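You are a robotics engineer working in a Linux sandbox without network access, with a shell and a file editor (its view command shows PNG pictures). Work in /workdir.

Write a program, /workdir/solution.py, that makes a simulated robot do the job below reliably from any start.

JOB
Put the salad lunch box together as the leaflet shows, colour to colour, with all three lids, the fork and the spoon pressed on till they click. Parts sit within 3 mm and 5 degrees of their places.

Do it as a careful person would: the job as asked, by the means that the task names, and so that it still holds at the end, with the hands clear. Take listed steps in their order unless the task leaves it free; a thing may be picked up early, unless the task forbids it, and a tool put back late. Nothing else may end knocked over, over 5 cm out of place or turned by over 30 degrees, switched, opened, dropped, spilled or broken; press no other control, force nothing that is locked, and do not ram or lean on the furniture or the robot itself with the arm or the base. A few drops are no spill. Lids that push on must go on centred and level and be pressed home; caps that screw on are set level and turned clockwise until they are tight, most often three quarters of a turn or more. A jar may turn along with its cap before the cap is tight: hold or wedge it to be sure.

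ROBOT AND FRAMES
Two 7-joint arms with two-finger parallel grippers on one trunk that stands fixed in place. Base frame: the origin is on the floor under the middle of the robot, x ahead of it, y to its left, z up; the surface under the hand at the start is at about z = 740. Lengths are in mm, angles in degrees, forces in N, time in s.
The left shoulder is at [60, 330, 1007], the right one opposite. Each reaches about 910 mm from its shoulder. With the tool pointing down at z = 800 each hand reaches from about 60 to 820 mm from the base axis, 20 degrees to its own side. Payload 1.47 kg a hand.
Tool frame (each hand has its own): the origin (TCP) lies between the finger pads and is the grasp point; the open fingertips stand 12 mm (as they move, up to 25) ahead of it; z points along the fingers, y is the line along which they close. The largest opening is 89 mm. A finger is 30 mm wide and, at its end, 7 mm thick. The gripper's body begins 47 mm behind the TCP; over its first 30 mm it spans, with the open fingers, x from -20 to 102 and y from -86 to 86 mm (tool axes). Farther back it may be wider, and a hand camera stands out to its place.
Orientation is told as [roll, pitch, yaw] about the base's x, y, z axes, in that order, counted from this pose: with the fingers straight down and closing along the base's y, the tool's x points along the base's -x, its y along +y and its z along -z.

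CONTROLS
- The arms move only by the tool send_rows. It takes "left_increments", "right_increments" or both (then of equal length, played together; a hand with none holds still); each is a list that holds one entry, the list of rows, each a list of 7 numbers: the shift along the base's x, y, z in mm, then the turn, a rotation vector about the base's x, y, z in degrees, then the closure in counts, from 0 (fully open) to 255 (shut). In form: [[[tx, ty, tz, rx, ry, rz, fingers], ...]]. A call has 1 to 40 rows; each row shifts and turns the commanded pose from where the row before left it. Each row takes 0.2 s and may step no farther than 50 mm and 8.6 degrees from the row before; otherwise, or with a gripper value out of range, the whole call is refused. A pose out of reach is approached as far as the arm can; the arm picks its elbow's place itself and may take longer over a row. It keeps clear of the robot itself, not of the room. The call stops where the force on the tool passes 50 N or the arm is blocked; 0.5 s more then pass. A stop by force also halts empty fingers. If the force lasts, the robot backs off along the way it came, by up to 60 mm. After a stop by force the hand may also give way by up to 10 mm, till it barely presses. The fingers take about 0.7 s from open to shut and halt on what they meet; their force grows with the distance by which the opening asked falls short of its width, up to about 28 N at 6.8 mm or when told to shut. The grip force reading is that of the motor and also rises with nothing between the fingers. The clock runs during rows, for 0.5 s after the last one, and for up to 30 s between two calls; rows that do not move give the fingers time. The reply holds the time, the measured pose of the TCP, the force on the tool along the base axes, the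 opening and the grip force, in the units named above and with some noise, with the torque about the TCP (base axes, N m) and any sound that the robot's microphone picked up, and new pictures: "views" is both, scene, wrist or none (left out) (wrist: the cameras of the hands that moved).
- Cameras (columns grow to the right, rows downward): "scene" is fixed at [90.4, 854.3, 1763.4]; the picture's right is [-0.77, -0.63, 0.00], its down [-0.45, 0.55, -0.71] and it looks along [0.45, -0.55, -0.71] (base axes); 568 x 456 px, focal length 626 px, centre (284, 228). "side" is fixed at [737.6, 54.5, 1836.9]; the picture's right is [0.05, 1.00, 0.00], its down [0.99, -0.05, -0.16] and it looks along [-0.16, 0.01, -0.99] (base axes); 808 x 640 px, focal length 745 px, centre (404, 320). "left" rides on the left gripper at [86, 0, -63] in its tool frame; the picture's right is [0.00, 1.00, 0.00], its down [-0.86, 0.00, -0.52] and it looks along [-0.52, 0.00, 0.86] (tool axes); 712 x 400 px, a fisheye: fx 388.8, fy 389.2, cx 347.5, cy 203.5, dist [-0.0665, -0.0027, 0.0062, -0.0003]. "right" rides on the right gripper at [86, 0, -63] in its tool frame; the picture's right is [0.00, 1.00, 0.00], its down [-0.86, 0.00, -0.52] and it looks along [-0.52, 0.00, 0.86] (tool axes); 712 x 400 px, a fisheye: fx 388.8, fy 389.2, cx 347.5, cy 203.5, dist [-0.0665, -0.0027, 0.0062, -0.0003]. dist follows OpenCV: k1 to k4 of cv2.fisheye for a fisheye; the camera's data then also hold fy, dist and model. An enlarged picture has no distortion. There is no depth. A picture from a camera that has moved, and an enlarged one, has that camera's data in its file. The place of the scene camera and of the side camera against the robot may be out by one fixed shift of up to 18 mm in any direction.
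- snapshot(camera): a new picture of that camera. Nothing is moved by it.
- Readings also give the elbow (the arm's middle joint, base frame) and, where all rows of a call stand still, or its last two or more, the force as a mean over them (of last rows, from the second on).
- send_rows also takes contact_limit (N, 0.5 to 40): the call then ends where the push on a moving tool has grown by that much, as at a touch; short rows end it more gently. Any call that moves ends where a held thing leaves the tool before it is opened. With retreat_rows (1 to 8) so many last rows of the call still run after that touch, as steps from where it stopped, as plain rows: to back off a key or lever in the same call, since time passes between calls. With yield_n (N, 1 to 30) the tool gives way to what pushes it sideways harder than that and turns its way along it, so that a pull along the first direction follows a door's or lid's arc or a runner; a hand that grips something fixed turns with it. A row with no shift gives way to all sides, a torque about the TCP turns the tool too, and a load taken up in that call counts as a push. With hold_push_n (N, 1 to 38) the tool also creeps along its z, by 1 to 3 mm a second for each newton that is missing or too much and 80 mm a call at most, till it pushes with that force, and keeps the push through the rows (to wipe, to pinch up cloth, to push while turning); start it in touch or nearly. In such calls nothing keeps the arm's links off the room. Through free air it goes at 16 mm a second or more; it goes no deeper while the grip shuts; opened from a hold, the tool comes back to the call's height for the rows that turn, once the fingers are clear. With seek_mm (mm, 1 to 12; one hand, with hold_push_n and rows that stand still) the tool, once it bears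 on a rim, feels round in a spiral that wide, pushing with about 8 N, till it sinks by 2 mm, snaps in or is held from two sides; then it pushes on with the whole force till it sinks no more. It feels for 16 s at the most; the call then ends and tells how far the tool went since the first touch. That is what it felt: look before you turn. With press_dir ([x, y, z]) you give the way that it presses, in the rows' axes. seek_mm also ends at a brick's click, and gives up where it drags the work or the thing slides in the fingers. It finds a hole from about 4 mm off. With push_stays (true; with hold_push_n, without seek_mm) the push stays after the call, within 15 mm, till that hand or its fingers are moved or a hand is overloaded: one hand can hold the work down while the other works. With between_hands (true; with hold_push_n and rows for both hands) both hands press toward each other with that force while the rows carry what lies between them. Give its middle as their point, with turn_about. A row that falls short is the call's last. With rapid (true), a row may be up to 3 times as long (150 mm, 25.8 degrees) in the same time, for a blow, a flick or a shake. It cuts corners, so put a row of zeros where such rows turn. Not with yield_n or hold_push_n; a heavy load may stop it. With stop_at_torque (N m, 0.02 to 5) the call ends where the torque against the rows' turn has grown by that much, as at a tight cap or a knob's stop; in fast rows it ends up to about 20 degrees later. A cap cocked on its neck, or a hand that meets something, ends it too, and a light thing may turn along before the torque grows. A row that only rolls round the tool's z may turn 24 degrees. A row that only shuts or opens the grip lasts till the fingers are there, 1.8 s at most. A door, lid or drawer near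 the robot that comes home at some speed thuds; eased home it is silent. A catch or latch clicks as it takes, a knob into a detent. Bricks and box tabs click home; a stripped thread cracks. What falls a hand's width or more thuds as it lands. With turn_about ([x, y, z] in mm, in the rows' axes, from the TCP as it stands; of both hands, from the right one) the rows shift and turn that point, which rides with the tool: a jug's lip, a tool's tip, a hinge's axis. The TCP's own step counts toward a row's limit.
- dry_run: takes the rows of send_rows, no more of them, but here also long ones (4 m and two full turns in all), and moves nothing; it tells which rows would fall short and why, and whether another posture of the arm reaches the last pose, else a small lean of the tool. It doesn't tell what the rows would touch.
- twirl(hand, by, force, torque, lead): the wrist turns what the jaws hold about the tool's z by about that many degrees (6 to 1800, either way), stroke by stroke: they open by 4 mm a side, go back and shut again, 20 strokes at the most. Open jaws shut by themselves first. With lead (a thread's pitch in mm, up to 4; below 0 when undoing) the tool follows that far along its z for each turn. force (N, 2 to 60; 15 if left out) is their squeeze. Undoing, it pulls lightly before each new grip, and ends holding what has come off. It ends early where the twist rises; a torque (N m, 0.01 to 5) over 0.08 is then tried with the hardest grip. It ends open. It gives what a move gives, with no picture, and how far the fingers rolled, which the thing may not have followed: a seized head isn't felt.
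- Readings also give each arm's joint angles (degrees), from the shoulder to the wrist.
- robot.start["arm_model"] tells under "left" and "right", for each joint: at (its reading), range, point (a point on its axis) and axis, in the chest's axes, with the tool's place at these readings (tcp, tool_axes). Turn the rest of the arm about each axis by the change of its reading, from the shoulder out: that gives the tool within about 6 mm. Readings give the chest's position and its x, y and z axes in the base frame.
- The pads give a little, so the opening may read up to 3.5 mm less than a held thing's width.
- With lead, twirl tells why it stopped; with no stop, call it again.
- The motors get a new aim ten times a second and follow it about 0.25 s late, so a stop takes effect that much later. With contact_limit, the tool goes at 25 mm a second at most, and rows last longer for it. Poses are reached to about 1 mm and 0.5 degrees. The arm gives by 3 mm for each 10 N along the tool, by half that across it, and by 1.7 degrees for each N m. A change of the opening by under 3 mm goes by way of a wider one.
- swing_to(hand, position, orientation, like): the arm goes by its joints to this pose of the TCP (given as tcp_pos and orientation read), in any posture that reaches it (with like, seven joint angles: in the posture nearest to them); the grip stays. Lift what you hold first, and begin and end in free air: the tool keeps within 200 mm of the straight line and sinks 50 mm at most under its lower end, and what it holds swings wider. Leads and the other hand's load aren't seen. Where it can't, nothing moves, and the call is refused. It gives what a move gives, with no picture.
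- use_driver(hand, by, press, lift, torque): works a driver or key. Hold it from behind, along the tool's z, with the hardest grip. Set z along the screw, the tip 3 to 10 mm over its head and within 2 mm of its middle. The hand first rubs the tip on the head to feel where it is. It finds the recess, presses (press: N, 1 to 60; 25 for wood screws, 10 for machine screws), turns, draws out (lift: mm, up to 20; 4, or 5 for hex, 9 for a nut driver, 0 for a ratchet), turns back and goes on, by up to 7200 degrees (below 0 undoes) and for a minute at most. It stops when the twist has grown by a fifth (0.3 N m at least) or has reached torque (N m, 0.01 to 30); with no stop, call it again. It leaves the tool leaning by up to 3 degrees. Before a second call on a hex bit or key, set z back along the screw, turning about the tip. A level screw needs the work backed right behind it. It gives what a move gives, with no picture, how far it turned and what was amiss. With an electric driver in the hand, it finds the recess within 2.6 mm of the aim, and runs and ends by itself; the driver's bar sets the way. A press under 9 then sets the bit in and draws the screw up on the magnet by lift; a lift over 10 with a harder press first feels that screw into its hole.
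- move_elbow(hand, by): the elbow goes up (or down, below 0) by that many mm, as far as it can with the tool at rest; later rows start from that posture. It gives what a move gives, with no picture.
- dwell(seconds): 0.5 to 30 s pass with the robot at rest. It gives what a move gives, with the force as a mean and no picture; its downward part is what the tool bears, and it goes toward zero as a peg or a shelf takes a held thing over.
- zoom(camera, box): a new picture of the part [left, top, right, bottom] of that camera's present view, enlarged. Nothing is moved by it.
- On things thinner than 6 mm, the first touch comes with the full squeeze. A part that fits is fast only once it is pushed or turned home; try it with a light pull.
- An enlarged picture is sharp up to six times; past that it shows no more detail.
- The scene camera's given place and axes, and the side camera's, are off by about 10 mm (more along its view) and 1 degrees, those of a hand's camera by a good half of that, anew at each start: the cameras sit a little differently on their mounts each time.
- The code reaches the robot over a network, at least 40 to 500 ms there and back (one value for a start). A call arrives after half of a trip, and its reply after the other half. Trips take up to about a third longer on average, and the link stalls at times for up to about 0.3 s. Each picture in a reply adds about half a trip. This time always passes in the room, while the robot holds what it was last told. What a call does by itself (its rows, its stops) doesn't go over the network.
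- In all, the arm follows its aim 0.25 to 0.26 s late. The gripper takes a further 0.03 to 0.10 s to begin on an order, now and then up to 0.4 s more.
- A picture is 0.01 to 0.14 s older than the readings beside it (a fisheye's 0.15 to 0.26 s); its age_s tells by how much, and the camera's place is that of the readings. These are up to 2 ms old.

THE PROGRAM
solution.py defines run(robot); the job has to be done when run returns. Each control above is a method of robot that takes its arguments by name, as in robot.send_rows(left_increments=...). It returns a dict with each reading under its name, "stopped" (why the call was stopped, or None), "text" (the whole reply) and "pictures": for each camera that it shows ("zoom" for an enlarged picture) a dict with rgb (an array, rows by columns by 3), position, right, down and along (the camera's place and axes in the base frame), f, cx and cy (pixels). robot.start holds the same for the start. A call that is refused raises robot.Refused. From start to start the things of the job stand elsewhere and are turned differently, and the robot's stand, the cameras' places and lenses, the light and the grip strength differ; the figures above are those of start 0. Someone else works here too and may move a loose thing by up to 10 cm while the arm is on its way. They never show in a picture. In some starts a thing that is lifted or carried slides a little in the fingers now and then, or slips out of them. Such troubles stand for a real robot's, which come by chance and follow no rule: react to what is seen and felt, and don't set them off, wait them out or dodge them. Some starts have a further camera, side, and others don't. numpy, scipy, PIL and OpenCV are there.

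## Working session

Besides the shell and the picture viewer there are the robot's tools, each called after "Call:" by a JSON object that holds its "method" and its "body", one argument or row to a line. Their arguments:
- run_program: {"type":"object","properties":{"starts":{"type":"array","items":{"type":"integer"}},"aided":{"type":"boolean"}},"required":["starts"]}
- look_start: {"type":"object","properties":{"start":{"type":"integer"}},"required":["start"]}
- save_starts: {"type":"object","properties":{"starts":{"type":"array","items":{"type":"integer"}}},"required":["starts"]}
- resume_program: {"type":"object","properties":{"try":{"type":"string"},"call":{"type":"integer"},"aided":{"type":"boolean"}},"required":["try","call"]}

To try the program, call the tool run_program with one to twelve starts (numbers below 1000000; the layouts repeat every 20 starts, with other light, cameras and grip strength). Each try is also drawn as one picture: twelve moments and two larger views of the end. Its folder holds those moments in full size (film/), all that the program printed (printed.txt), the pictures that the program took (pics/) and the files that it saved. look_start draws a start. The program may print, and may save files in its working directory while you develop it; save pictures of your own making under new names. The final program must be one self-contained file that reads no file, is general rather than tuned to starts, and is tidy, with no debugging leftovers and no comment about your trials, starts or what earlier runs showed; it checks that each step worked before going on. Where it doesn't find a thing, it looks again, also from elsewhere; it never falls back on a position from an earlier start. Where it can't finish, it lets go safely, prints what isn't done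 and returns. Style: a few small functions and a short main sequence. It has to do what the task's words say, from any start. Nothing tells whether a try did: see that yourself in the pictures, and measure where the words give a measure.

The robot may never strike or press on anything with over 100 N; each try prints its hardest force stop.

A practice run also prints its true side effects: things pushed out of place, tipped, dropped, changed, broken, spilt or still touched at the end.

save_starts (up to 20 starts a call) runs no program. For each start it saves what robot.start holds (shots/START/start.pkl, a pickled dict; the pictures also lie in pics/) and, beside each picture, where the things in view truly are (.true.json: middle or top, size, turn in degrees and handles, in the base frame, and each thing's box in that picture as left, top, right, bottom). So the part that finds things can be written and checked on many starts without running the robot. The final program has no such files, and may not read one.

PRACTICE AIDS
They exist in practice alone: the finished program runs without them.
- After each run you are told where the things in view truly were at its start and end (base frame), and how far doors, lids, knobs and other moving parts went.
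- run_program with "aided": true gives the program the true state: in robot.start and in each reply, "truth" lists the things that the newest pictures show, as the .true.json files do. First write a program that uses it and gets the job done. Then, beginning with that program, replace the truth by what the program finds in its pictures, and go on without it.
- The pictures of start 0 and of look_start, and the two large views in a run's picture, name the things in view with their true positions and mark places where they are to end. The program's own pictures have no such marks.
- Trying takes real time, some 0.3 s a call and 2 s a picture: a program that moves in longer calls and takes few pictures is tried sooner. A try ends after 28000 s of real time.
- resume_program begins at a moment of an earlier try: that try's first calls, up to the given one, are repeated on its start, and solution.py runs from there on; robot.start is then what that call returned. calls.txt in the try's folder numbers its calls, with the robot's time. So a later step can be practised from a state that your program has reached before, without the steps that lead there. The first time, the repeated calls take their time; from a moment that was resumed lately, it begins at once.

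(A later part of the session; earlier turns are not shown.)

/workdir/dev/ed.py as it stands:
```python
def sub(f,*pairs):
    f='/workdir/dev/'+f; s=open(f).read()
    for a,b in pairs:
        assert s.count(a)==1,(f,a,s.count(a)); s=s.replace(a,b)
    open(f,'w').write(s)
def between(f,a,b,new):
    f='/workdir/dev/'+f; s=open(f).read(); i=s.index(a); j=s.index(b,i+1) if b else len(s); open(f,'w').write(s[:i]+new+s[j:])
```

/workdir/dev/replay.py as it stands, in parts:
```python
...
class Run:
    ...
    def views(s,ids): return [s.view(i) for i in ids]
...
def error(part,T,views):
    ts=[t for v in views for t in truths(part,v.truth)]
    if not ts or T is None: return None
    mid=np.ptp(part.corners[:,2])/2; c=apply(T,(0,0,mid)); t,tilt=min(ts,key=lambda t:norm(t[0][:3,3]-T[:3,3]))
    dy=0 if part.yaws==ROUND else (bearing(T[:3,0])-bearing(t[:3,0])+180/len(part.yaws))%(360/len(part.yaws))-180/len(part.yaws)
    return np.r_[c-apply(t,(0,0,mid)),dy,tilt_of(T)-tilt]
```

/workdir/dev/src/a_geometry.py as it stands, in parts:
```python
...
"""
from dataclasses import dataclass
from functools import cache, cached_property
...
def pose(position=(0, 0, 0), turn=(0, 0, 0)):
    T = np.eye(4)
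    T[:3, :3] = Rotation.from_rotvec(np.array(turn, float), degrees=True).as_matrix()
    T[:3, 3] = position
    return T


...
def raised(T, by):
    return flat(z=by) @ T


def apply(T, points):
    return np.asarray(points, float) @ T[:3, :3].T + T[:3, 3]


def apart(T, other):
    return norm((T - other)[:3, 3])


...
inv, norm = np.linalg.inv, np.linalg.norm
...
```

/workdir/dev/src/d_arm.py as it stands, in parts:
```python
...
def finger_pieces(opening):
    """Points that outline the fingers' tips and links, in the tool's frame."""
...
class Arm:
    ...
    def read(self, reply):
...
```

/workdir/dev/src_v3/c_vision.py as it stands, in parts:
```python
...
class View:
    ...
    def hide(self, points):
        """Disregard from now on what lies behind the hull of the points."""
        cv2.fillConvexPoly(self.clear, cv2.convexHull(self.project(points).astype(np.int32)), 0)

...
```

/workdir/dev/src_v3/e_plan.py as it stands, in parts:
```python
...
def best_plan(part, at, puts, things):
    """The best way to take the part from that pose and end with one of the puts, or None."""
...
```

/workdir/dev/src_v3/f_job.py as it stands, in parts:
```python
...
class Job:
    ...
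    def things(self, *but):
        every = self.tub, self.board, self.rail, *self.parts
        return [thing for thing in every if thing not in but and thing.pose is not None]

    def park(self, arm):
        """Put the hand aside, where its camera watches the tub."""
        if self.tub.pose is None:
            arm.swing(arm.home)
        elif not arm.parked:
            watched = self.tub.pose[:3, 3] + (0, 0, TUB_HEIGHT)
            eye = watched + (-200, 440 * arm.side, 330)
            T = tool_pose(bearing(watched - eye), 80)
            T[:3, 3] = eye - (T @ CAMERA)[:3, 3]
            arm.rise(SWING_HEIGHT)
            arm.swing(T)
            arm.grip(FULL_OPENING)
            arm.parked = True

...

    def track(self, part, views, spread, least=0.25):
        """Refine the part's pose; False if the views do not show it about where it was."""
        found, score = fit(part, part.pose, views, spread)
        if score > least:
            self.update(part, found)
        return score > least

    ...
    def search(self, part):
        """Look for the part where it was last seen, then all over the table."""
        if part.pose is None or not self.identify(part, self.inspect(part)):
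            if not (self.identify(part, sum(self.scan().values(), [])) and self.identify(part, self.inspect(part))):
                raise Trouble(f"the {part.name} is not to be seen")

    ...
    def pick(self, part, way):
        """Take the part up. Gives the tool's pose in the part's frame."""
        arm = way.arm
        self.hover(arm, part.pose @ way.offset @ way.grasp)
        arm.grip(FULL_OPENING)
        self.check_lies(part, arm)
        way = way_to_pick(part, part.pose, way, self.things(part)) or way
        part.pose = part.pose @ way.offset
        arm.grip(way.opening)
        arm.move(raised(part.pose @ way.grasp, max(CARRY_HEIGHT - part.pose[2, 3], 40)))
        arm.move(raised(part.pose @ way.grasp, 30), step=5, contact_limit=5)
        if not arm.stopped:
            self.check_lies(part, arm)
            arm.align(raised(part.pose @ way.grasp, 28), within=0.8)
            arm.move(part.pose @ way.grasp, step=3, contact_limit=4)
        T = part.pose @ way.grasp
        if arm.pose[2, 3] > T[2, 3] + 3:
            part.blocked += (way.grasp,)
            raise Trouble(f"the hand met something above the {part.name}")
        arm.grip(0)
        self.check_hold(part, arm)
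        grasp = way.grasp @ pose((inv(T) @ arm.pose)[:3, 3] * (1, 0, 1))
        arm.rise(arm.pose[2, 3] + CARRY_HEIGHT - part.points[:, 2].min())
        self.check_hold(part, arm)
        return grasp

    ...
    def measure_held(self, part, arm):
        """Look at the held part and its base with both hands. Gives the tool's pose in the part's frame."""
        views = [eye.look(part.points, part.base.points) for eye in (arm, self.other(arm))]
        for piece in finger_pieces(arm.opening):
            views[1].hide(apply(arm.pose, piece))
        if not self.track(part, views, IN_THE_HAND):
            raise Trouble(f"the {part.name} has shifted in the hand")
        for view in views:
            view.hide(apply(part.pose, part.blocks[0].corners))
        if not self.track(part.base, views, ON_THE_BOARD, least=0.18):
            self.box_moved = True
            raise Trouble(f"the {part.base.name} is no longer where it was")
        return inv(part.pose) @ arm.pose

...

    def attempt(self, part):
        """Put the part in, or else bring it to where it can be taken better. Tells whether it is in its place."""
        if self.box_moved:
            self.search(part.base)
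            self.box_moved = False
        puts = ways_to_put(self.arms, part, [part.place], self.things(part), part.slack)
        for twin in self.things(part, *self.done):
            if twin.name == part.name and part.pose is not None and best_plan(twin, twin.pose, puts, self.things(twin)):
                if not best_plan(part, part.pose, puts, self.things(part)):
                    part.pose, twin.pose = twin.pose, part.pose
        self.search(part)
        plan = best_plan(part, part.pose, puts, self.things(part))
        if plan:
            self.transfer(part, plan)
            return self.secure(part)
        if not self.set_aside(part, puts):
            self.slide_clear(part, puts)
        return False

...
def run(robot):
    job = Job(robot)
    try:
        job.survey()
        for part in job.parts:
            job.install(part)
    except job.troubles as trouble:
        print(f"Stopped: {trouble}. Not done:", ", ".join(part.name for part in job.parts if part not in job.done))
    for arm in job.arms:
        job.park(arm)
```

View /tmp/m.png

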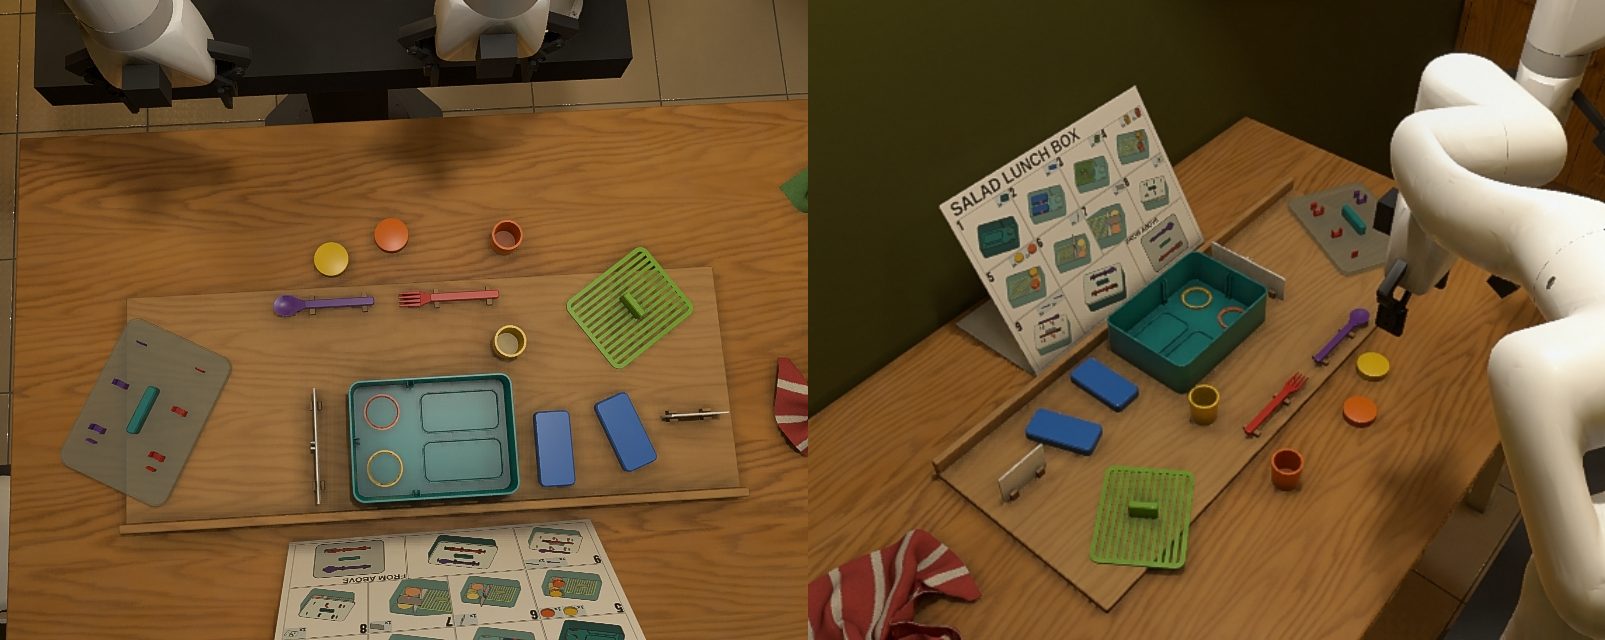

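```bash
cd /workdir/dev; cat > tmpa.py <<'E'
from ed import *
sub('src/f_job.py',
('''            eye = watched + (-200, 440 * arm.side, 330)
''','''            eye = np.clip(watched + (-200, 440 * arm.side, 330), (400, -640, 0), (600, 640, 2000))
'''),
('''    def track(self, part, views, spread, least=0.25):
        """Refine the part's pose; False if the views do not show it about where it was."""
        found, score = fit(part, part.pose, views, spread)
        if score > least:
''','''    def track(self, part, views, spread, least=0.25, drops=(0,)):
        """Refine the part's pose; False if the views do not show it about where it was, or that much lower."""
        fits = [fit(part, raised(part.pose, -drop), views, spread) for drop in drops]
        found, score = max(fits, key=lambda found: found[1] - apart(found[0], part.pose) / 200)
        if score > least:
'''),
('''        if not self.track(part, views, IN_THE_HAND):
''','''        if not self.track(part, views, IN_THE_HAND, drops=range(0, np.ptp(part.band), 6)):
'''),
('''        grasp = way.grasp @ pose((inv(T) @ arm.pose)[:3, 3] * (1, 0, 1))
''','''        grasp = way.grasp @ pose((inv(T) @ arm.pose)[:3, 3] * (1, 0, 1))
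        part.pose = arm.pose @ inv(grasp)
'''),
('''        for twin in self.things(part, *self.done):
            if twin.name == part.name and part.pose is not None and best_plan(twin, twin.pose, puts, self.things(twin)):
                if not best_plan(part, part.pose, puts, self.things(part)):
                    part.pose, twin.pose = twin.pose, part.pose
        self.search(part)
        plan = best_plan(part, part.pose, puts, self.things(part))
''','''        self.choose_twin(part, puts)
        self.search(part)
        plan = self.plan(part, puts)
'''),
('''    def attempt(self, part):
''','''    def plan(self, part, puts):
        return None if part.pose is None else best_plan(part, part.pose, puts, self.things(part))

    def choose_twin(self, part, puts):
        """Of two like parts, begin with one that can be gripped."""
        for twin in self.things(part, *self.done):
            if twin.name == part.name and self.plan(twin, puts) and not self.plan(part, puts):
                part.pose, twin.pose = twin.pose, part.pose

    def attempt(self, part):
'''),
('''    for arm in job.arms:
        job.park(arm)''','''    for arm in job.arms:
        with suppress(*job.troubles):
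            job.park(arm)
'''))
sub('src/a_geometry.py',('from dataclasses','from contextlib import suppress\nfrom dataclasses'))
E
python3 tmpa.py; cat bench.py replay.py; grep -n -E "left the|thud" ../runs/01[3-6]*/out.txt | cut -c1-50,140-420
```

```text
"""bench.py runs [names] : refit the recorded fits with the present sources"""
exec(open('/workdir/dev/replay.py').read())
import collections,os
exec(os.environ.get('X',''))
OLD={(8, 8, 8, 7, 7, 7):'ANYHOW',(5, 5, 0.01, 0.01, 0.01, 2):'ON_THE_BOARD',(4, 4, 0.3, 0.3, 0.3, 3):'WHERE_IT_LAY',(3, 3, 3, 2, 2, 2):'IN_ITS_PLACE',(3, 0.3, 3, 0.3, 3, 0.3):'IN_THE_HAND'}
res=collections.defaultdict(list)
for n in sys.argv[1].split(','):
    r=Run(n if '_' in n else '014_start'+n); held=None; cnt=collections.Counter()
    for k,f in enumerate(r.rec['fits']):
        if f['T'] is None: continue
        kind=f.get('kind') or OLD[tuple(f['spread'])]; p=PARTS[f['name']]; key=(f['name'],kind,len(f['views']))
        if kind=='IN_THE_HAND': held=(p,f['F'],f['views'])
        if len(sys.argv)>2 and not any(a in f['name']+kind for a in sys.argv[2].split(',')): continue
        r.cache={}; vs=r.views(f['views'])
        if kind=='ON_THE_BOARD' and held and held[2]==f['views']:
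            key=(f['name'],kind,held[0].name)
            for q in finger_pieces(vs[0].opening): vs[1].hide(apply(vs[0].tool,q))
            for v in vs: v.hide(apply(held[1],held[0].blocks[0].corners))
        if kind=='IN_THE_HAND' and len(vs)==2 and os.environ.get('HIDE'):
            for q in finger_pieces(vs[0].opening): vs[1].hide(apply(vs[0].tool,q))
        T0=f["T"]
        if kind in ("IN_THE_HAND","WHERE_IT_LAY") and "divider" in p.name and os.environ.get("D"):
            e0=error(p,T0,vs); T0=flat(*-e0[:3])@T0@flat(*eval(os.environ.get("D","(0.7*(-1)**k,0,3*(k%3==0))")))
        F,s=fit(p,T0,vs,globals()[kind]); e=error(p,F,vs); e0=error(p,f['T'],vs)
        if e is None or abs(e0[:3]).max()>20: continue
        e[:3]=F[:3,:3].T@e[:3]
        res[key].append(np.r_[e,s])
        if os.environ.get('V'): print(n,k,key,e.round(1),round(s,2))
for key in sorted(res,key=str):
    a=np.array(res[key]); print(f"{key[0][:13]:13s} {key[1][:9]} {str(key[2])[:8]:8s} n={len(a):2d} mean",a[:,:3].mean(0).round(1),'rms',np.sqrt((a[:,:5]**2).mean(0)).round(1),'max',abs(a[:,:5]).max(0).round(1),'s',a[:,5].min().round(2))
exec(open('/workdir/dev/load.py').read())
import json,re
class Run:
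    def __init__(s,name):
        s.dir='/workdir/runs/'+name; s.rec=pickle.load(open(s.dir+'/rec.pkl','rb'))
        s.files=sorted(glob.glob(s.dir+'/pics/*_zoom*.png'),key=lambda f:[int(x) for x in re.findall(r'\d+',f.split('/')[-1])]); s.cache={}
    def view(s,i):
        if i not in s.cache:
            r=s.rec['views'][i]; pic=dict(r['pic'])
            pic['rgb']=cv2.imdecode(r['png'],1) if 'png' in r else cv2.imread(s.files[i])[...,::-1]
            v=View(pic,s.position(r),s.rec['mount'][r['cam']][:6],r['gains']); [v.hide(apply(r['tool'],q)) for q in finger_pieces(r['opening'])]; v.truth=r['truth']; v.id=i; v.tool=r['tool']; v.opening=r['opening']; v.cam=r['cam']; s.cache[i]=v
        return s.cache[i]
    def position(s,r):
        first=[v for v in s.rec['views'] if v['cam']==r['cam']][:4]
        return r['pic']['position']-np.mean([v['pic']['position']-(v['tool']@CAMERA)[:3,3] for v in first],axis=0)
    def views(s,ids): return [s.view(i) for i in ids]
TUB=make_tub(); PARTS={p.name:p for p in [TUB]+leaflet(TUB)}
def error(part,T,views):
    ts=[t for v in views for t in truths(part,v.truth)]
    if not ts or T is None: return None
    mid=np.ptp(part.corners[:,2])/2; c=apply(T,(0,0,mid)); t,tilt=min(ts,key=lambda t:norm(t[0][:3,3]-T[:3,3]))
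    dy=0 if part.yaws==ROUND else (bearing(T[:3,0])-bearing(t[:3,0])+180/len(part.yaws))%(360/len(part.yaws))-180/len(part.yaws)
    return np.r_[c-apply(t,(0,0,mid)),dy,tilt_of(T)-tilt]
../runs/014_start29/out.txt:462:   # 481 send l 7021.6 q [21, 47, -19, 65, -27, 76, 104]  stopped in row 9 (left hand): the held thing left the tool; the commanded pose is now the measured one
../runs/014_start6/out.txt:497:   # 517 send r 7330 22.8 q [14, 24, -4, 96, 2, 60, -18]  heard: thud | stopped in row 8 (right hand): the held thing left the tool; the commanded pose is now the measured one
../runs/014_start6/out.txt:623:   # 644 send r 9470.0 21.1 q [-25, -7, 12, 145, 54, 70, -137]  stopped in row 9 (right hand): the held thing left the tool; the commanded pose is now the measured one
../runs/015_start31/out.txt:463:   # 483 send l 74w 0.0 20.7 q [14, 47, -2, 55, -16, 82, 52]  heard: thud | stopped in row 10 (left hand): the held thing left the tool; the commanded pose is now the measured one
```

```bash
cd /workdir/dev; for x in 014_start29:462 014_start6:497 014_start6:623 015_start31:463; do f=../runs/${x%:*}/out.txt; n=${x#*:}; head -$n $f | grep '^==' | tail -1; sed -n "$((n-2)),$((n))p" $f | cut -c1-170; done; cat > tmpa.py <<'E'
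exec(open('/workdir/dev/replay.py').read())
for n in ['016_start47','016_start49','016_start50','016_start58','016_start54','015_start2','015_start21','015_start25','015_start33']:
  r=Run(n)
  for k,f in enumerate(r.rec['fits']):
    if f.get('kind')=='IN_THE_HAND':
        r.cache={}; vs=r.views(f['views']); p=PARTS[f['name']]
        for q in finger_pieces(vs[0].opening): vs[1].hide(apply(vs[0].tool,q))
        fits=[fit(p,raised(f['T'],-d),vs,IN_THE_HAND) for d in range(0,np.ptp(p.band),6)]
        F,s=max(fits,key=lambda x:x[1]-apart(x[0],f['T'])/200)
        e=error(p,F,vs)
        if abs(e[:3]).max()>1.5 or 'divider' in p.name: print(n,k,p.name,e.round(1),round(s,2),[(round(float(error(p,a,vs)[2]),1),round(float(b),2)) for a,b in fits])
E
python3 tmpa.py
```

```text
== short divider left cost 36 lean 40 put [  0.   0.   0. 180.] stage None 0.0s
   # 479 send l 705.0 [716.7, 370.0, 817.7] [-0.2, 40.1, -90.1] F [-0.23, -0.01, 0.19] M [-0.02, -0.04, -0.02] w 24.7 0.1 q [20, 54, -18, 70, -28, 66, 111] {'contact_limi
   # 480 send l 706.4 [716.7, 370.0, 817.8] [-0.1, 40.1, -90.1] F [-0.1, 0.0, -0.14] M [-0.02, 0.0, 0.03] w 2.9 22.8 q [20, 54, -18, 70, -28, 66, 111]  
   # 481 send l 709.2 [717.1, 370.6, 926.5] [-0.2, 40.1, -90.1] F [0.7, 0.7, 0.2] M [0.0, 0.0, 0.01] w 0.0 21.6 q [21, 47, -19, 65, -27, 76, 104]  stopped in row 9 (left 
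== box lid right cost 7 lean 0 put [0. 0. 0. 0.] stage [ 409. -238.] 0.1s
   # 515 send r 729.1 [705.9, -223.6, 789.4] [0.1, -0.3, -111.5] F [0.31, -0.07, 0.4] M [-0.05, 0.04, 0.02] w 14.0 27.1 q [7, 48, 4, 77, -4, 56, -57]  
   # 516 send r 731.4 [706.1, -222.9, 899.9] [-0.3, -0.2, -111.5] F [0.6, -0.4, -1.8] M [0.0, -0.03, 0.03] w 14.0 27.5 q [7, 41, 4, 69, -3, 70, -58]  
   # 517 send r 733.4 [628.7, -227.6, 899.6] [0.2, 0.0, -153.4] F [0.6, -0.2, 0.3] M [0.03, -0.02, 0.0] w 0.0 22.8 q [14, 24, -4, 96, 2, 60, -18]  heard: thud | stopped i
== box lid right cost 38 lean 50 put [0. 0. 0. 0.] stage None 0.0s
   # 642 send r 943.1 [408.7, -248.9, 778.3] [-0.2, 50.0, -89.8] F [-0.34, 0.22, 1.7] M [0.02, -0.02, 0.03] w 36.1 0.1 q [-25, 15, 13, 144, 60, 55, -153] {'contact_limit'
   # 643 send r 944.5 [408.7, -249.6, 778.7] [-0.1, 50.1, -89.8] F [-1.1, -0.34, 4.2] M [-0.02, 0.13, 0.07] w 13.8 27.9 q [-25, 15, 13, 144, 60, 55, -153]  
   # 644 send r 947.2 [405.3, -247.0, 897.6] [-0.1, 50.0, -89.8] F [0.2, -0.4, 0.1] M [-0.01, 0.0, -0.01] w 0.0 21.1 q [-25, -7, 12, 145, 54, 70, -137]  stopped in row 9 
== short divider left cost 34 lean 40 put [  0.   0.   0. 180.]
   # 481 send l 739.6 [717.0, 369.6, 817.5] [0.1, 40.5, -90.5] F [-0.07, -0.03, -0.05] M [0.05, 0.03, -0.02] w 3.3 24.8 q [20, 54, -18, 71, -28, 66, 112]  
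   # 482 send l 742.0 [717.1, 370.0, 926.3] [0.1, 40.5, -90.5] F [-0.6, 0.2, 0.2] M [-0.02, 0.01, 0.0] w 3.3 24.1 q [21, 46, -20, 66, -27, 76, 105]  
   # 483 send l 744.6 [720.4, 246.6, 926.6] [-13.6, 10.0, -144.4] F [-0.1, -0.2, -0.4] M [0.03, 0.0, 0.01] w 0.0 20.7 q [14, 47, -2, 55, -16, 82, 52]  heard: thud | stopp
016_start47 65 long divider [-0.1 -0.2  0.8  0.3  0.2] 0.53 [(13.1, 0.25), (0.8, 0.53), (0.8, 0.53), (0.8, 0.53)]
016_start49 65 long divider [ 1.2 -0.7  1.3  0.2  0.3] 0.48 [(1.3, 0.48), (-0.2, 0.4), (-7.9, 0.24), (-19.9, 0.2)]
016_start49 67 long divider [ 0.4 -0.6  0.1  0.2  0.2] 0.48 [(0.3, 0.47), (0.1, 0.48), (-5.0, 0.32), (-14.7, 0.21)]
016_start49 72 short divider [ 0.1 -0.2 -0.2  0.6  0.3] 0.52 [(-0.1, 0.52), (-0.2, 0.52), (-5.6, 0.39), (-13.2, 0.28)]
016_start49 99 fork [ 0.  -0.4 -1.5  0.5  1.3] 0.36 [(-1.5, 0.36), (-2.7, 0.36)]
016_start50 68 long divider [-0.8 -0.2 -0.3 -0.2  0.2] 0.55 [(-0.3, 0.55), (-1.8, 0.45), (-18.8, 0.21), (-25.7, 0.22)]
016_start50 70 long divider [-0.6 -0.4  0.5 -0.2  0.1] 0.54 [(0.5, 0.54), (0.5, 0.54), (-1.0, 0.46), (-17.7, 0.19)]
016_start50 75 short divider [ 0.6  0.1 -1.2  0.2  0.7] 0.56 [(-1.2, 0.56), (-1.3, 0.55), (-8.0, 0.34), (-16.2, 0.29)]
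016_start58 69 long divider [ 0.3 -0.   1.1  0.2  0.6] 0.62 [(1.1, 0.62), (-2.1, 0.48), (-2.1, 0.48), (-16.2, 0.24)]
016_start58 74 short divider [-0.6 -1.5  1.5  0.3  0.8] 0.62 [(0.6, 0.6), (1.5, 0.62), (-8.0, 0.36), (-13.1, 0.34)]
016_start58 93 fork [-0.2 -0.6 -1.7  0.3  1.5] 0.31 [(-1.1, 0.31), (-1.7, 0.31)]
016_start54 66 long divider [ 0.2 -0.1 -0.1 -0.1  0.2] 0.6 [(-0.1, 0.6), (-0.1, 0.6), (-4.1, 0.33), (-17.3, 0.21)]
016_start54 71 short divider [ 0.1 -1.   0.4 -0.3  0.3] 0.58 [(0.4, 0.58), (0.4, 0.58), (-10.6, 0.3), (-13.3, 0.27)]
015_start2 65 long divider [ 0.9  0.1 -0.2  1.  -0.3] 0.47 [(-0.2, 0.47), (-3.6, 0.39), (-13.4, 0.2), (-19.4, 0.18)]
015_start2 72 short divider [ 0.  -0.3  0.2  0.2  0.3] 0.59 [(0.3, 0.59), (0.2, 0.59), (-5.4, 0.38), (-16.8, 0.26)]
015_start21 67 long divider [-0.4  0.4  0.2 -0.1 -0.3] 0.57 [(0.2, 0.57), (0.2, 0.57), (-2.3, 0.41), (-14.9, 0.19)]
015_start21 74 short divider [-0.2 -1.2  0.1 -0.1 -0.3] 0.56 [(0.1, 0.56), (0.3, 0.52), (-10.7, 0.29), (-20.3, 0.23)]
015_start21 95 fork [-0.2 -0.1 -1.6 -0.1 -0.4] 0.37 [(-1.5, 0.36), (-1.6, 0.37)]
015_start25 66 long divider [ 0.5  0.4  0.9 -0.1 -0.9] 0.53 [(0.9, 0.53), (0.7, 0.49), (-16.9, 0.22), (-19.6, 0.26)]
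015_start25 73 short divider [-0.6 -0.7  1.2 -0.1  0.6] 0.57 [(1.2, 0.57), (0.5, 0.56), (-13.9, 0.27), (-19.7, 0.24)]
015_start33 74 long divider [ 0.2  0.1  0.3  0.1 -0.4] 0.53 [(0.5, 0.52), (0.3, 0.53), (-17.3, 0.2), (-19.4, 0.2)]
015_start33 81 short divider [ 0.4  0.2 -0.4  0.3  0.2] 0.59 [(-0.4, 0.59), (-0.5, 0.58), (-5.0, 0.4), (-18.2, 0.22)]
```

Call:
{"method": "run_program", "body": {
  "starts": [59,54,47,46,51,45],
  "aided": true
}}

```text
start 59: the program ran to its end; ended at 1104 s after 675 calls; force stops 0; side effects: none; picture: runs/017_start59/film.png
truly, at the start (base frame, mm): freezer pack middle [634.0, 215.0, 761.0], turned -179.0 degrees; freezer pack middle [671.0, 299.0, 761.0], turned -161.0 degrees; drain grid middle [477.0, 395.0, 765.0], turned 70.0 degrees; long divider middle [679.0, -100.0, 778.0], turned -90.0 degrees; short divider middle [667.0, 427.0, 778.0], turned 0.0 degrees; dressing pot middle [401.0, 206.0, 761.0], turned -84.0 degrees; crouton pot middle [540.0, 77.0, 774.0], turned -32.0 degrees; dressing lid middle [401.0, 133.0, 747.0], turned 162.0 degrees; crouton lid middle [406.0, -81.0, 747.0], turned -67.0 degrees; lunch box lid middle [598.0, -326.0, 767.0], turned 162.0 degrees; lunch fork middle [479.0, 99.0, 764.0], turned -90.0 degrees; lunch spoon middle [479.0, -81.0, 764.0], turned -90.0 degrees; lunch board middle [617.0, 62.0, 759.0], turned -90.0 degrees; lunch tub middle [677.0, 62.0, 785.0], turned -90.0 degrees
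truly, at the end (base frame, mm): freezer pack middle [643.0, 103.0, 765.0], turned 90.0 degrees; freezer pack middle [710.0, 104.0, 765.0], turned 90.0 degrees; drain grid middle [678.0, 104.0, 787.0], turned -90.0 degrees; long divider middle [678.0, 33.0, 782.0], turned -90.0 degrees; short divider middle [678.0, -6.0, 782.0], turned 180.0 degrees; dressing pot middle [638.0, -6.0, 778.0], turned 176.0 degrees; crouton pot middle [718.0, -6.0, 778.0], turned -53.0 degrees; dressing lid middle [638.0, -6.0, 797.0], turned 143.0 degrees; crouton lid middle [718.0, -6.0, 797.0], turned -78.0 degrees; lunch box lid middle [678.0, 62.0, 827.0], turned -90.0 degrees; lunch fork middle [632.0, 54.0, 833.0], turned -90.0 degrees; lunch spoon middle [724.0, 54.0, 833.0], turned -90.0 degrees; red striped towel middle [605.0, 682.0, 759.0], its own corners [[580.0, 769.0, 753.0], [514.0, 649.0, 741.0], [592.0, 573.0, 742.0], [778.0, 721.0, 742.0]], 31% lying open; green napkin middle [350.0, 733.0, 760.0], its own corners [[371.0, 718.0, 740.0], [333.0, 612.0, 741.0], [396.0, 693.0, 751.0], [332.0, 877.0, 741.0]], 18% lying open

start 54: the program ran to its end; ended at 1048 s after 625 calls; force stops 0; side effects: none; picture: runs/017_start54/film.png
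truly, at the start (base frame, mm): freezer pack middle [692.0, 325.0, 761.0], turned 177.0 degrees; freezer pack middle [638.0, 417.0, 761.0], turned -19.0 degrees; drain grid middle [494.0, 512.0, 765.0], turned -170.0 degrees; long divider middle [679.0, 1.0, 778.0], turned -90.0 degrees; short divider middle [667.0, 527.0, 778.0], turned 0.0 degrees; dressing pot middle [548.0, -33.0, 774.0], turned -169.0 degrees; crouton pot middle [400.0, 238.0, 762.0], turned 32.0 degrees; dressing lid middle [545.0, 73.0, 759.0], turned 173.0 degrees; crouton lid middle [544.0, 304.0, 759.0], turned -117.0 degrees; lunch box lid middle [623.0, -224.0, 767.0], turned 109.0 degrees; lunch fork middle [479.0, 199.0, 764.0], turned -90.0 degrees; lunch spoon middle [479.0, 20.0, 764.0], turned -90.0 degrees; lunch board middle [617.0, 162.0, 759.0], turned -90.0 degrees
truly, at the end (base frame, mm): freezer pack middle [644.0, 204.0, 765.0], turned 90.0 degrees; freezer pack middle [710.0, 205.0, 765.0], turned -90.0 degrees; drain grid middle [677.0, 205.0, 787.0], turned 90.0 degrees; long divider middle [679.0, 133.0, 782.0], turned -89.0 degrees; short divider middle [678.0, 95.0, 782.0], turned 180.0 degrees; dressing pot middle [639.0, 94.0, 778.0], turned -146.0 degrees; crouton pot middle [718.0, 95.0, 778.0], turned -81.0 degrees; dressing lid middle [639.0, 94.0, 797.0], turned 159.0 degrees; crouton lid middle [718.0, 95.0, 797.0], turned -159.0 degrees; lunch box lid middle [678.0, 162.0, 827.0], turned -89.0 degrees; lunch fork middle [632.0, 154.0, 833.0], turned -89.0 degrees; lunch spoon middle [724.0, 155.0, 833.0], turned -89.0 degrees; red striped towel middle [605.0, 782.0, 759.0], its own corners [[579.0, 869.0, 753.0], [514.0, 749.0, 741.0], [592.0, 673.0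, 742.0], [778.0, 822.0, 742.0]], 31% lying open; green napkin middle [349.0, 833.0, 760.0], its own corners [[371.0, 818.0, 740.0], [333.0, 713.0, 741.0], [396.0, 793.0, 751.0], [332.0, 977.0, 741.0]], 18% lying open

start 47: the program ran to its end; ended at 1000 s after 621 calls; force stops 0; side effects: none; picture: runs/017_start47/film.png
truly, at the start (base frame, mm): freezer pack middle [722.0, 292.0, 761.0], turned -87.0 degrees; freezer pack middle [643.0, 544.0, 761.0], turned -118.0 degrees; drain grid middle [512.0, 376.0, 765.0], turned -87.0 degrees; long divider middle [729.0, -49.0, 778.0], turned -90.0 degrees; short divider middle [717.0, 477.0, 778.0], turned 0.0 degrees; dressing pot middle [473.0, 253.0, 762.0], turned -105.0 degrees; crouton pot middle [606.0, 87.0, 774.0], turned 10.0 degrees; dressing lid middle [471.0, 136.0, 747.0], turned 67.0 degrees; crouton lid middle [455.0, -11.0, 747.0], turned -7.0 degrees; lunch box lid middle [621.0, -265.0, 767.0], turned -86.0 degrees; lunch fork middle [529.0, 149.0, 764.0], turned -90.0 degrees; lunch spoon middle [529.0, -30.0, 764.0], turned -90.0 degrees; lunch board middle [667.0, 112.0, 759.0], turned -90.0 degrees; lunch tub middle [727.0, 112.0, 785.0], turned -90.0 degrees
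truly, at the end (base frame, mm): freezer pack middle [762.0, 154.0, 765.0], turned -90.0 degrees; freezer pack middle [696.0, 154.0, 765.0], turned 90.0 degrees; drain grid middle [729.0, 155.0, 787.0], turned 90.0 degrees; long divider middle [729.0, 83.0, 782.0], turned -90.0 degrees; short divider middle [729.0, 44.0, 782.0], turned 180.0 degrees; dressing pot middle [689.0, 44.0, 778.0], turned -140.0 degrees; crouton pot middle [769.0, 44.0, 778.0], turned 3.0 degrees; dressing lid middle [689.0, 44.0, 797.0], turned 21.0 degrees; crouton lid middle [769.0, 44.0, 797.0], turned -13.0 degrees; lunch box lid middle [729.0, 112.0, 827.0], turned -90.0 degrees; lunch fork middle [683.0, 104.0, 833.0], turned -90.0 degrees; lunch spoon middle [775.0, 105.0, 833.0], turned -90.0 degrees; red striped towel middle [655.0, 732.0, 759.0], its own corners [[629.0, 819.0, 753.0], [564.0, 699.0, 741.0], [642.0, 623.0, 742.0], [828.0, 772.0, 742.0]], 31% lying open; green napkin middle [399.0, 783.0, 760.0], its own corners [[421.0, 768.0, 740.0], [383.0, 663.0, 741.0], [446.0, 743.0, 751.0], [382.0, 927.0, 741.0]], 18% lying open

start 46: the program ran to its end; ended at 1271 s after 687 calls; force stops 0; side effects: none; picture: runs/017_start46/film.png
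truly, at the start (base frame, mm): freezer pack middle [752.0, 282.0, 761.0], turned 0.0 degrees; freezer pack middle [752.0, 364.0, 761.0], turned 0.0 degrees; drain grid middle [592.0, 479.0, 765.0], turned 69.0 degrees; long divider middle [729.0, -53.0, 778.0], turned -90.0 degrees; short divider middle [717.0, 477.0, 778.0], turned 0.0 degrees; dressing pot middle [484.0, 293.0, 768.0], turned 68.0 degrees; crouton pot middle [444.0, 193.0, 762.0], turned 7.0 degrees; dressing lid middle [592.0, 97.0, 759.0], turned -90.0 degrees; crouton lid middle [592.0, 12.0, 759.0], turned -90.0 degrees; lunch box lid middle [707.0, -224.0, 767.0], turned 68.0 degrees; lunch fork middle [529.0, 149.0, 764.0], turned -90.0 degrees; lunch spoon middle [529.0, -31.0, 764.0], turned -90.0 degrees; lunch board middle [667.0, 112.0, 759.0], turned -90.0 degrees; lunch tub middle [727.0, 112.0, 785.0], turned -90.0 degrees
truly, at the end (base frame, mm): freezer pack middle [762.0, 153.0, 765.0], turned -90.0 degrees; freezer pack middle [696.0, 153.0, 765.0], turned -90.0 degrees; drain grid middle [729.0, 155.0, 787.0], turned -90.0 degrees; long divider middle [729.0, 82.0, 782.0], turned -90.0 degrees; short divider middle [729.0, 45.0, 782.0], turned 180.0 degrees; dressing pot middle [689.0, 43.0, 778.0], turned -74.0 degrees; crouton pot middle [768.0, 43.0, 778.0], turned 83.0 degrees; dressing lid middle [689.0, 43.0, 797.0], turned -111.0 degrees; crouton lid middle [768.0, 43.0, 797.0], turned -106.0 degrees; lunch box lid middle [729.0, 111.0, 827.0], turned -90.0 degrees; lunch fork middle [683.0, 103.0, 833.0], turned -90.0 degrees; lunch spoon middle [775.0, 103.0, 833.0], turned -90.0 degrees; red striped towel middle [655.0, 731.0, 759.0], its own corners [[630.0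, 819.0, 753.0], [564.0, 699.0, 741.0], [642.0, 623.0, 742.0], [829.0, 771.0, 742.0]], 31% lying open; green napkin middle [400.0, 783.0, 760.0], its own corners [[421.0, 768.0, 740.0], [383.0, 662.0, 741.0], [446.0, 743.0, 751.0], [382.0, 927.0, 741.0]], 18% lying open

start 51: the program ran to its end; ended at 1148 s after 703 calls; force stops 0; side effects: none; picture: runs/017_start51/film.png
truly, at the start (base frame, mm): freezer pack middle [490.0, 229.0, 759.0], turned -9.0 degrees; freezer pack middle [764.0, 302.0, 761.0], turned -92.0 degrees; drain grid middle [554.0, 343.0, 765.0], turned -94.0 degrees; long divider middle [729.0, -150.0, 778.0], turned -90.0 degrees; short divider middle [717.0, 377.0, 778.0], turned 0.0 degrees; dressing pot middle [634.0, 188.0, 774.0], turned -65.0 degrees; crouton pot middle [596.0, -221.0, 774.0], turned 123.0 degrees; dressing lid middle [460.0, -198.0, 747.0], turned -29.0 degrees; crouton lid middle [439.0, -42.0, 747.0], turned 93.0 degrees; lunch box lid middle [727.0, -393.0, 767.0], turned -80.0 degrees; lunch fork middle [529.0, 49.0, 764.0], turned -90.0 degrees; lunch spoon middle [529.0, -131.0, 764.0], turned -90.0 degrees; lunch board middle [667.0, 12.0, 759.0], turned -90.0 degrees; lunch tub middle [727.0, 12.0, 785.0], turned -90.0 degrees
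truly, at the end (base frame, mm): freezer pack middle [761.0, 53.0, 765.0], turned 90.0 degrees; freezer pack middle [693.0, 53.0, 765.0], turned -90.0 degrees; drain grid middle [728.0, 54.0, 787.0], turned 90.0 degrees; long divider middle [727.0, -18.0, 782.0], turned -90.0 degrees; short divider middle [726.0, -56.0, 782.0], turned 180.0 degrees; dressing pot middle [687.0, -56.0, 778.0], turned -83.0 degrees; crouton pot middle [767.0, -57.0, 778.0], turned 150.0 degrees; dressing lid middle [687.0, -56.0, 797.0], turned -1.0 degrees; crouton lid middle [767.0, -57.0, 797.0], turned 60.0 degrees; lunch box lid middle [727.0, 11.0, 827.0], turned -90.0 degrees; lunch fork middle [681.0, 4.0, 833.0], turned -91.0 degrees; lunch spoon middle [773.0, 3.0, 833.0], turned -90.0 degrees; red striped towel middle [655.0, 631.0, 759.0], its own corners [[630.0, 719.0, 753.0], [564.0, 599.0, 741.0], [642.0, 523.0, 742.0], [828.0, 671.0, 742.0]], 31% lying open; green napkin middle [400.0, 683.0, 760.0], its own corners [[421.0, 668.0, 740.0], [383.0, 562.0, 741.0], [446.0, 643.0, 751.0], [382.0, 827.0, 741.0]], 18% lying open

start 45: the program ran to its end; ended at 964 s after 621 calls; force stops 0; side effects: none; picture: runs/017_start45/film.png
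truly, at the start (base frame, mm): freezer pack middle [702.0, 132.0, 761.0], turned 0.0 degrees; freezer pack middle [736.0, 249.0, 761.0], turned 78.0 degrees; drain grid middle [488.0, 284.0, 765.0], turned -49.0 degrees; long divider middle [679.0, -200.0, 778.0], turned -90.0 degrees; short divider middle [667.0, 327.0, 778.0], turned 0.0 degrees; dressing pot middle [545.0, -134.0, 774.0], turned 112.0 degrees; crouton pot middle [551.0, 72.0, 774.0], turned 7.0 degrees; dressing lid middle [417.0, -155.0, 747.0], turned -178.0 degrees; crouton lid middle [390.0, 51.0, 747.0], turned 109.0 degrees; lunch box lid middle [641.0, -444.0, 767.0], turned 170.0 degrees; lunch fork middle [479.0, -1.0, 764.0], turned -90.0 degrees; lunch spoon middle [479.0, -181.0, 764.0], turned -90.0 degrees; lunch board middle [617.0, -38.0, 759.0], turned -90.0 degrees; lunch tub middle [677.0, -38.0, 785.0], turned -90.0 degrees
truly, at the end (base frame, mm): freezer pack middle [711.0, 3.0, 765.0], turned -90.0 degrees; freezer pack middle [643.0, 4.0, 765.0], turned -89.0 degrees; drain grid middle [677.0, 5.0, 787.0], turned -90.0 degrees; long divider middle [678.0, -67.0, 782.0], turned -90.0 degrees; short divider middle [678.0, -106.0, 782.0], turned 0.0 degrees; dressing pot middle [638.0, -105.0, 778.0], turned 141.0 degrees; crouton pot middle [718.0, -105.0, 778.0], turned -12.0 degrees; dressing lid middle [638.0, -105.0, 797.0], turned -142.0 degrees; crouton lid middle [718.0, -105.0, 797.0], turned 102.0 degrees; lunch box lid middle [678.0, -38.0, 827.0], turned -90.0 degrees; lunch fork middle [632.0, -46.0, 833.0], turned -90.0 degrees; lunch spoon middle [724.0, -45.0, 833.0], turned -90.0 degrees; red striped towel middle [605.0, 582.0, 759.0], its own corners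 [[580.0, 669.0, 753.0], [514.0, 549.0, 741.0], [592.0, 473.0, 742.0], [778.0, 621.0, 742.0]], 31% lying open; green napkin middle [350.0, 633.0, 760.0], its own corners [[371.0, 618.0, 740.0], [333.0, 512.0, 741.0], [396.0, 593.0, 751.0], [332.0, 777.0, 741.0]], 18% lying open
```

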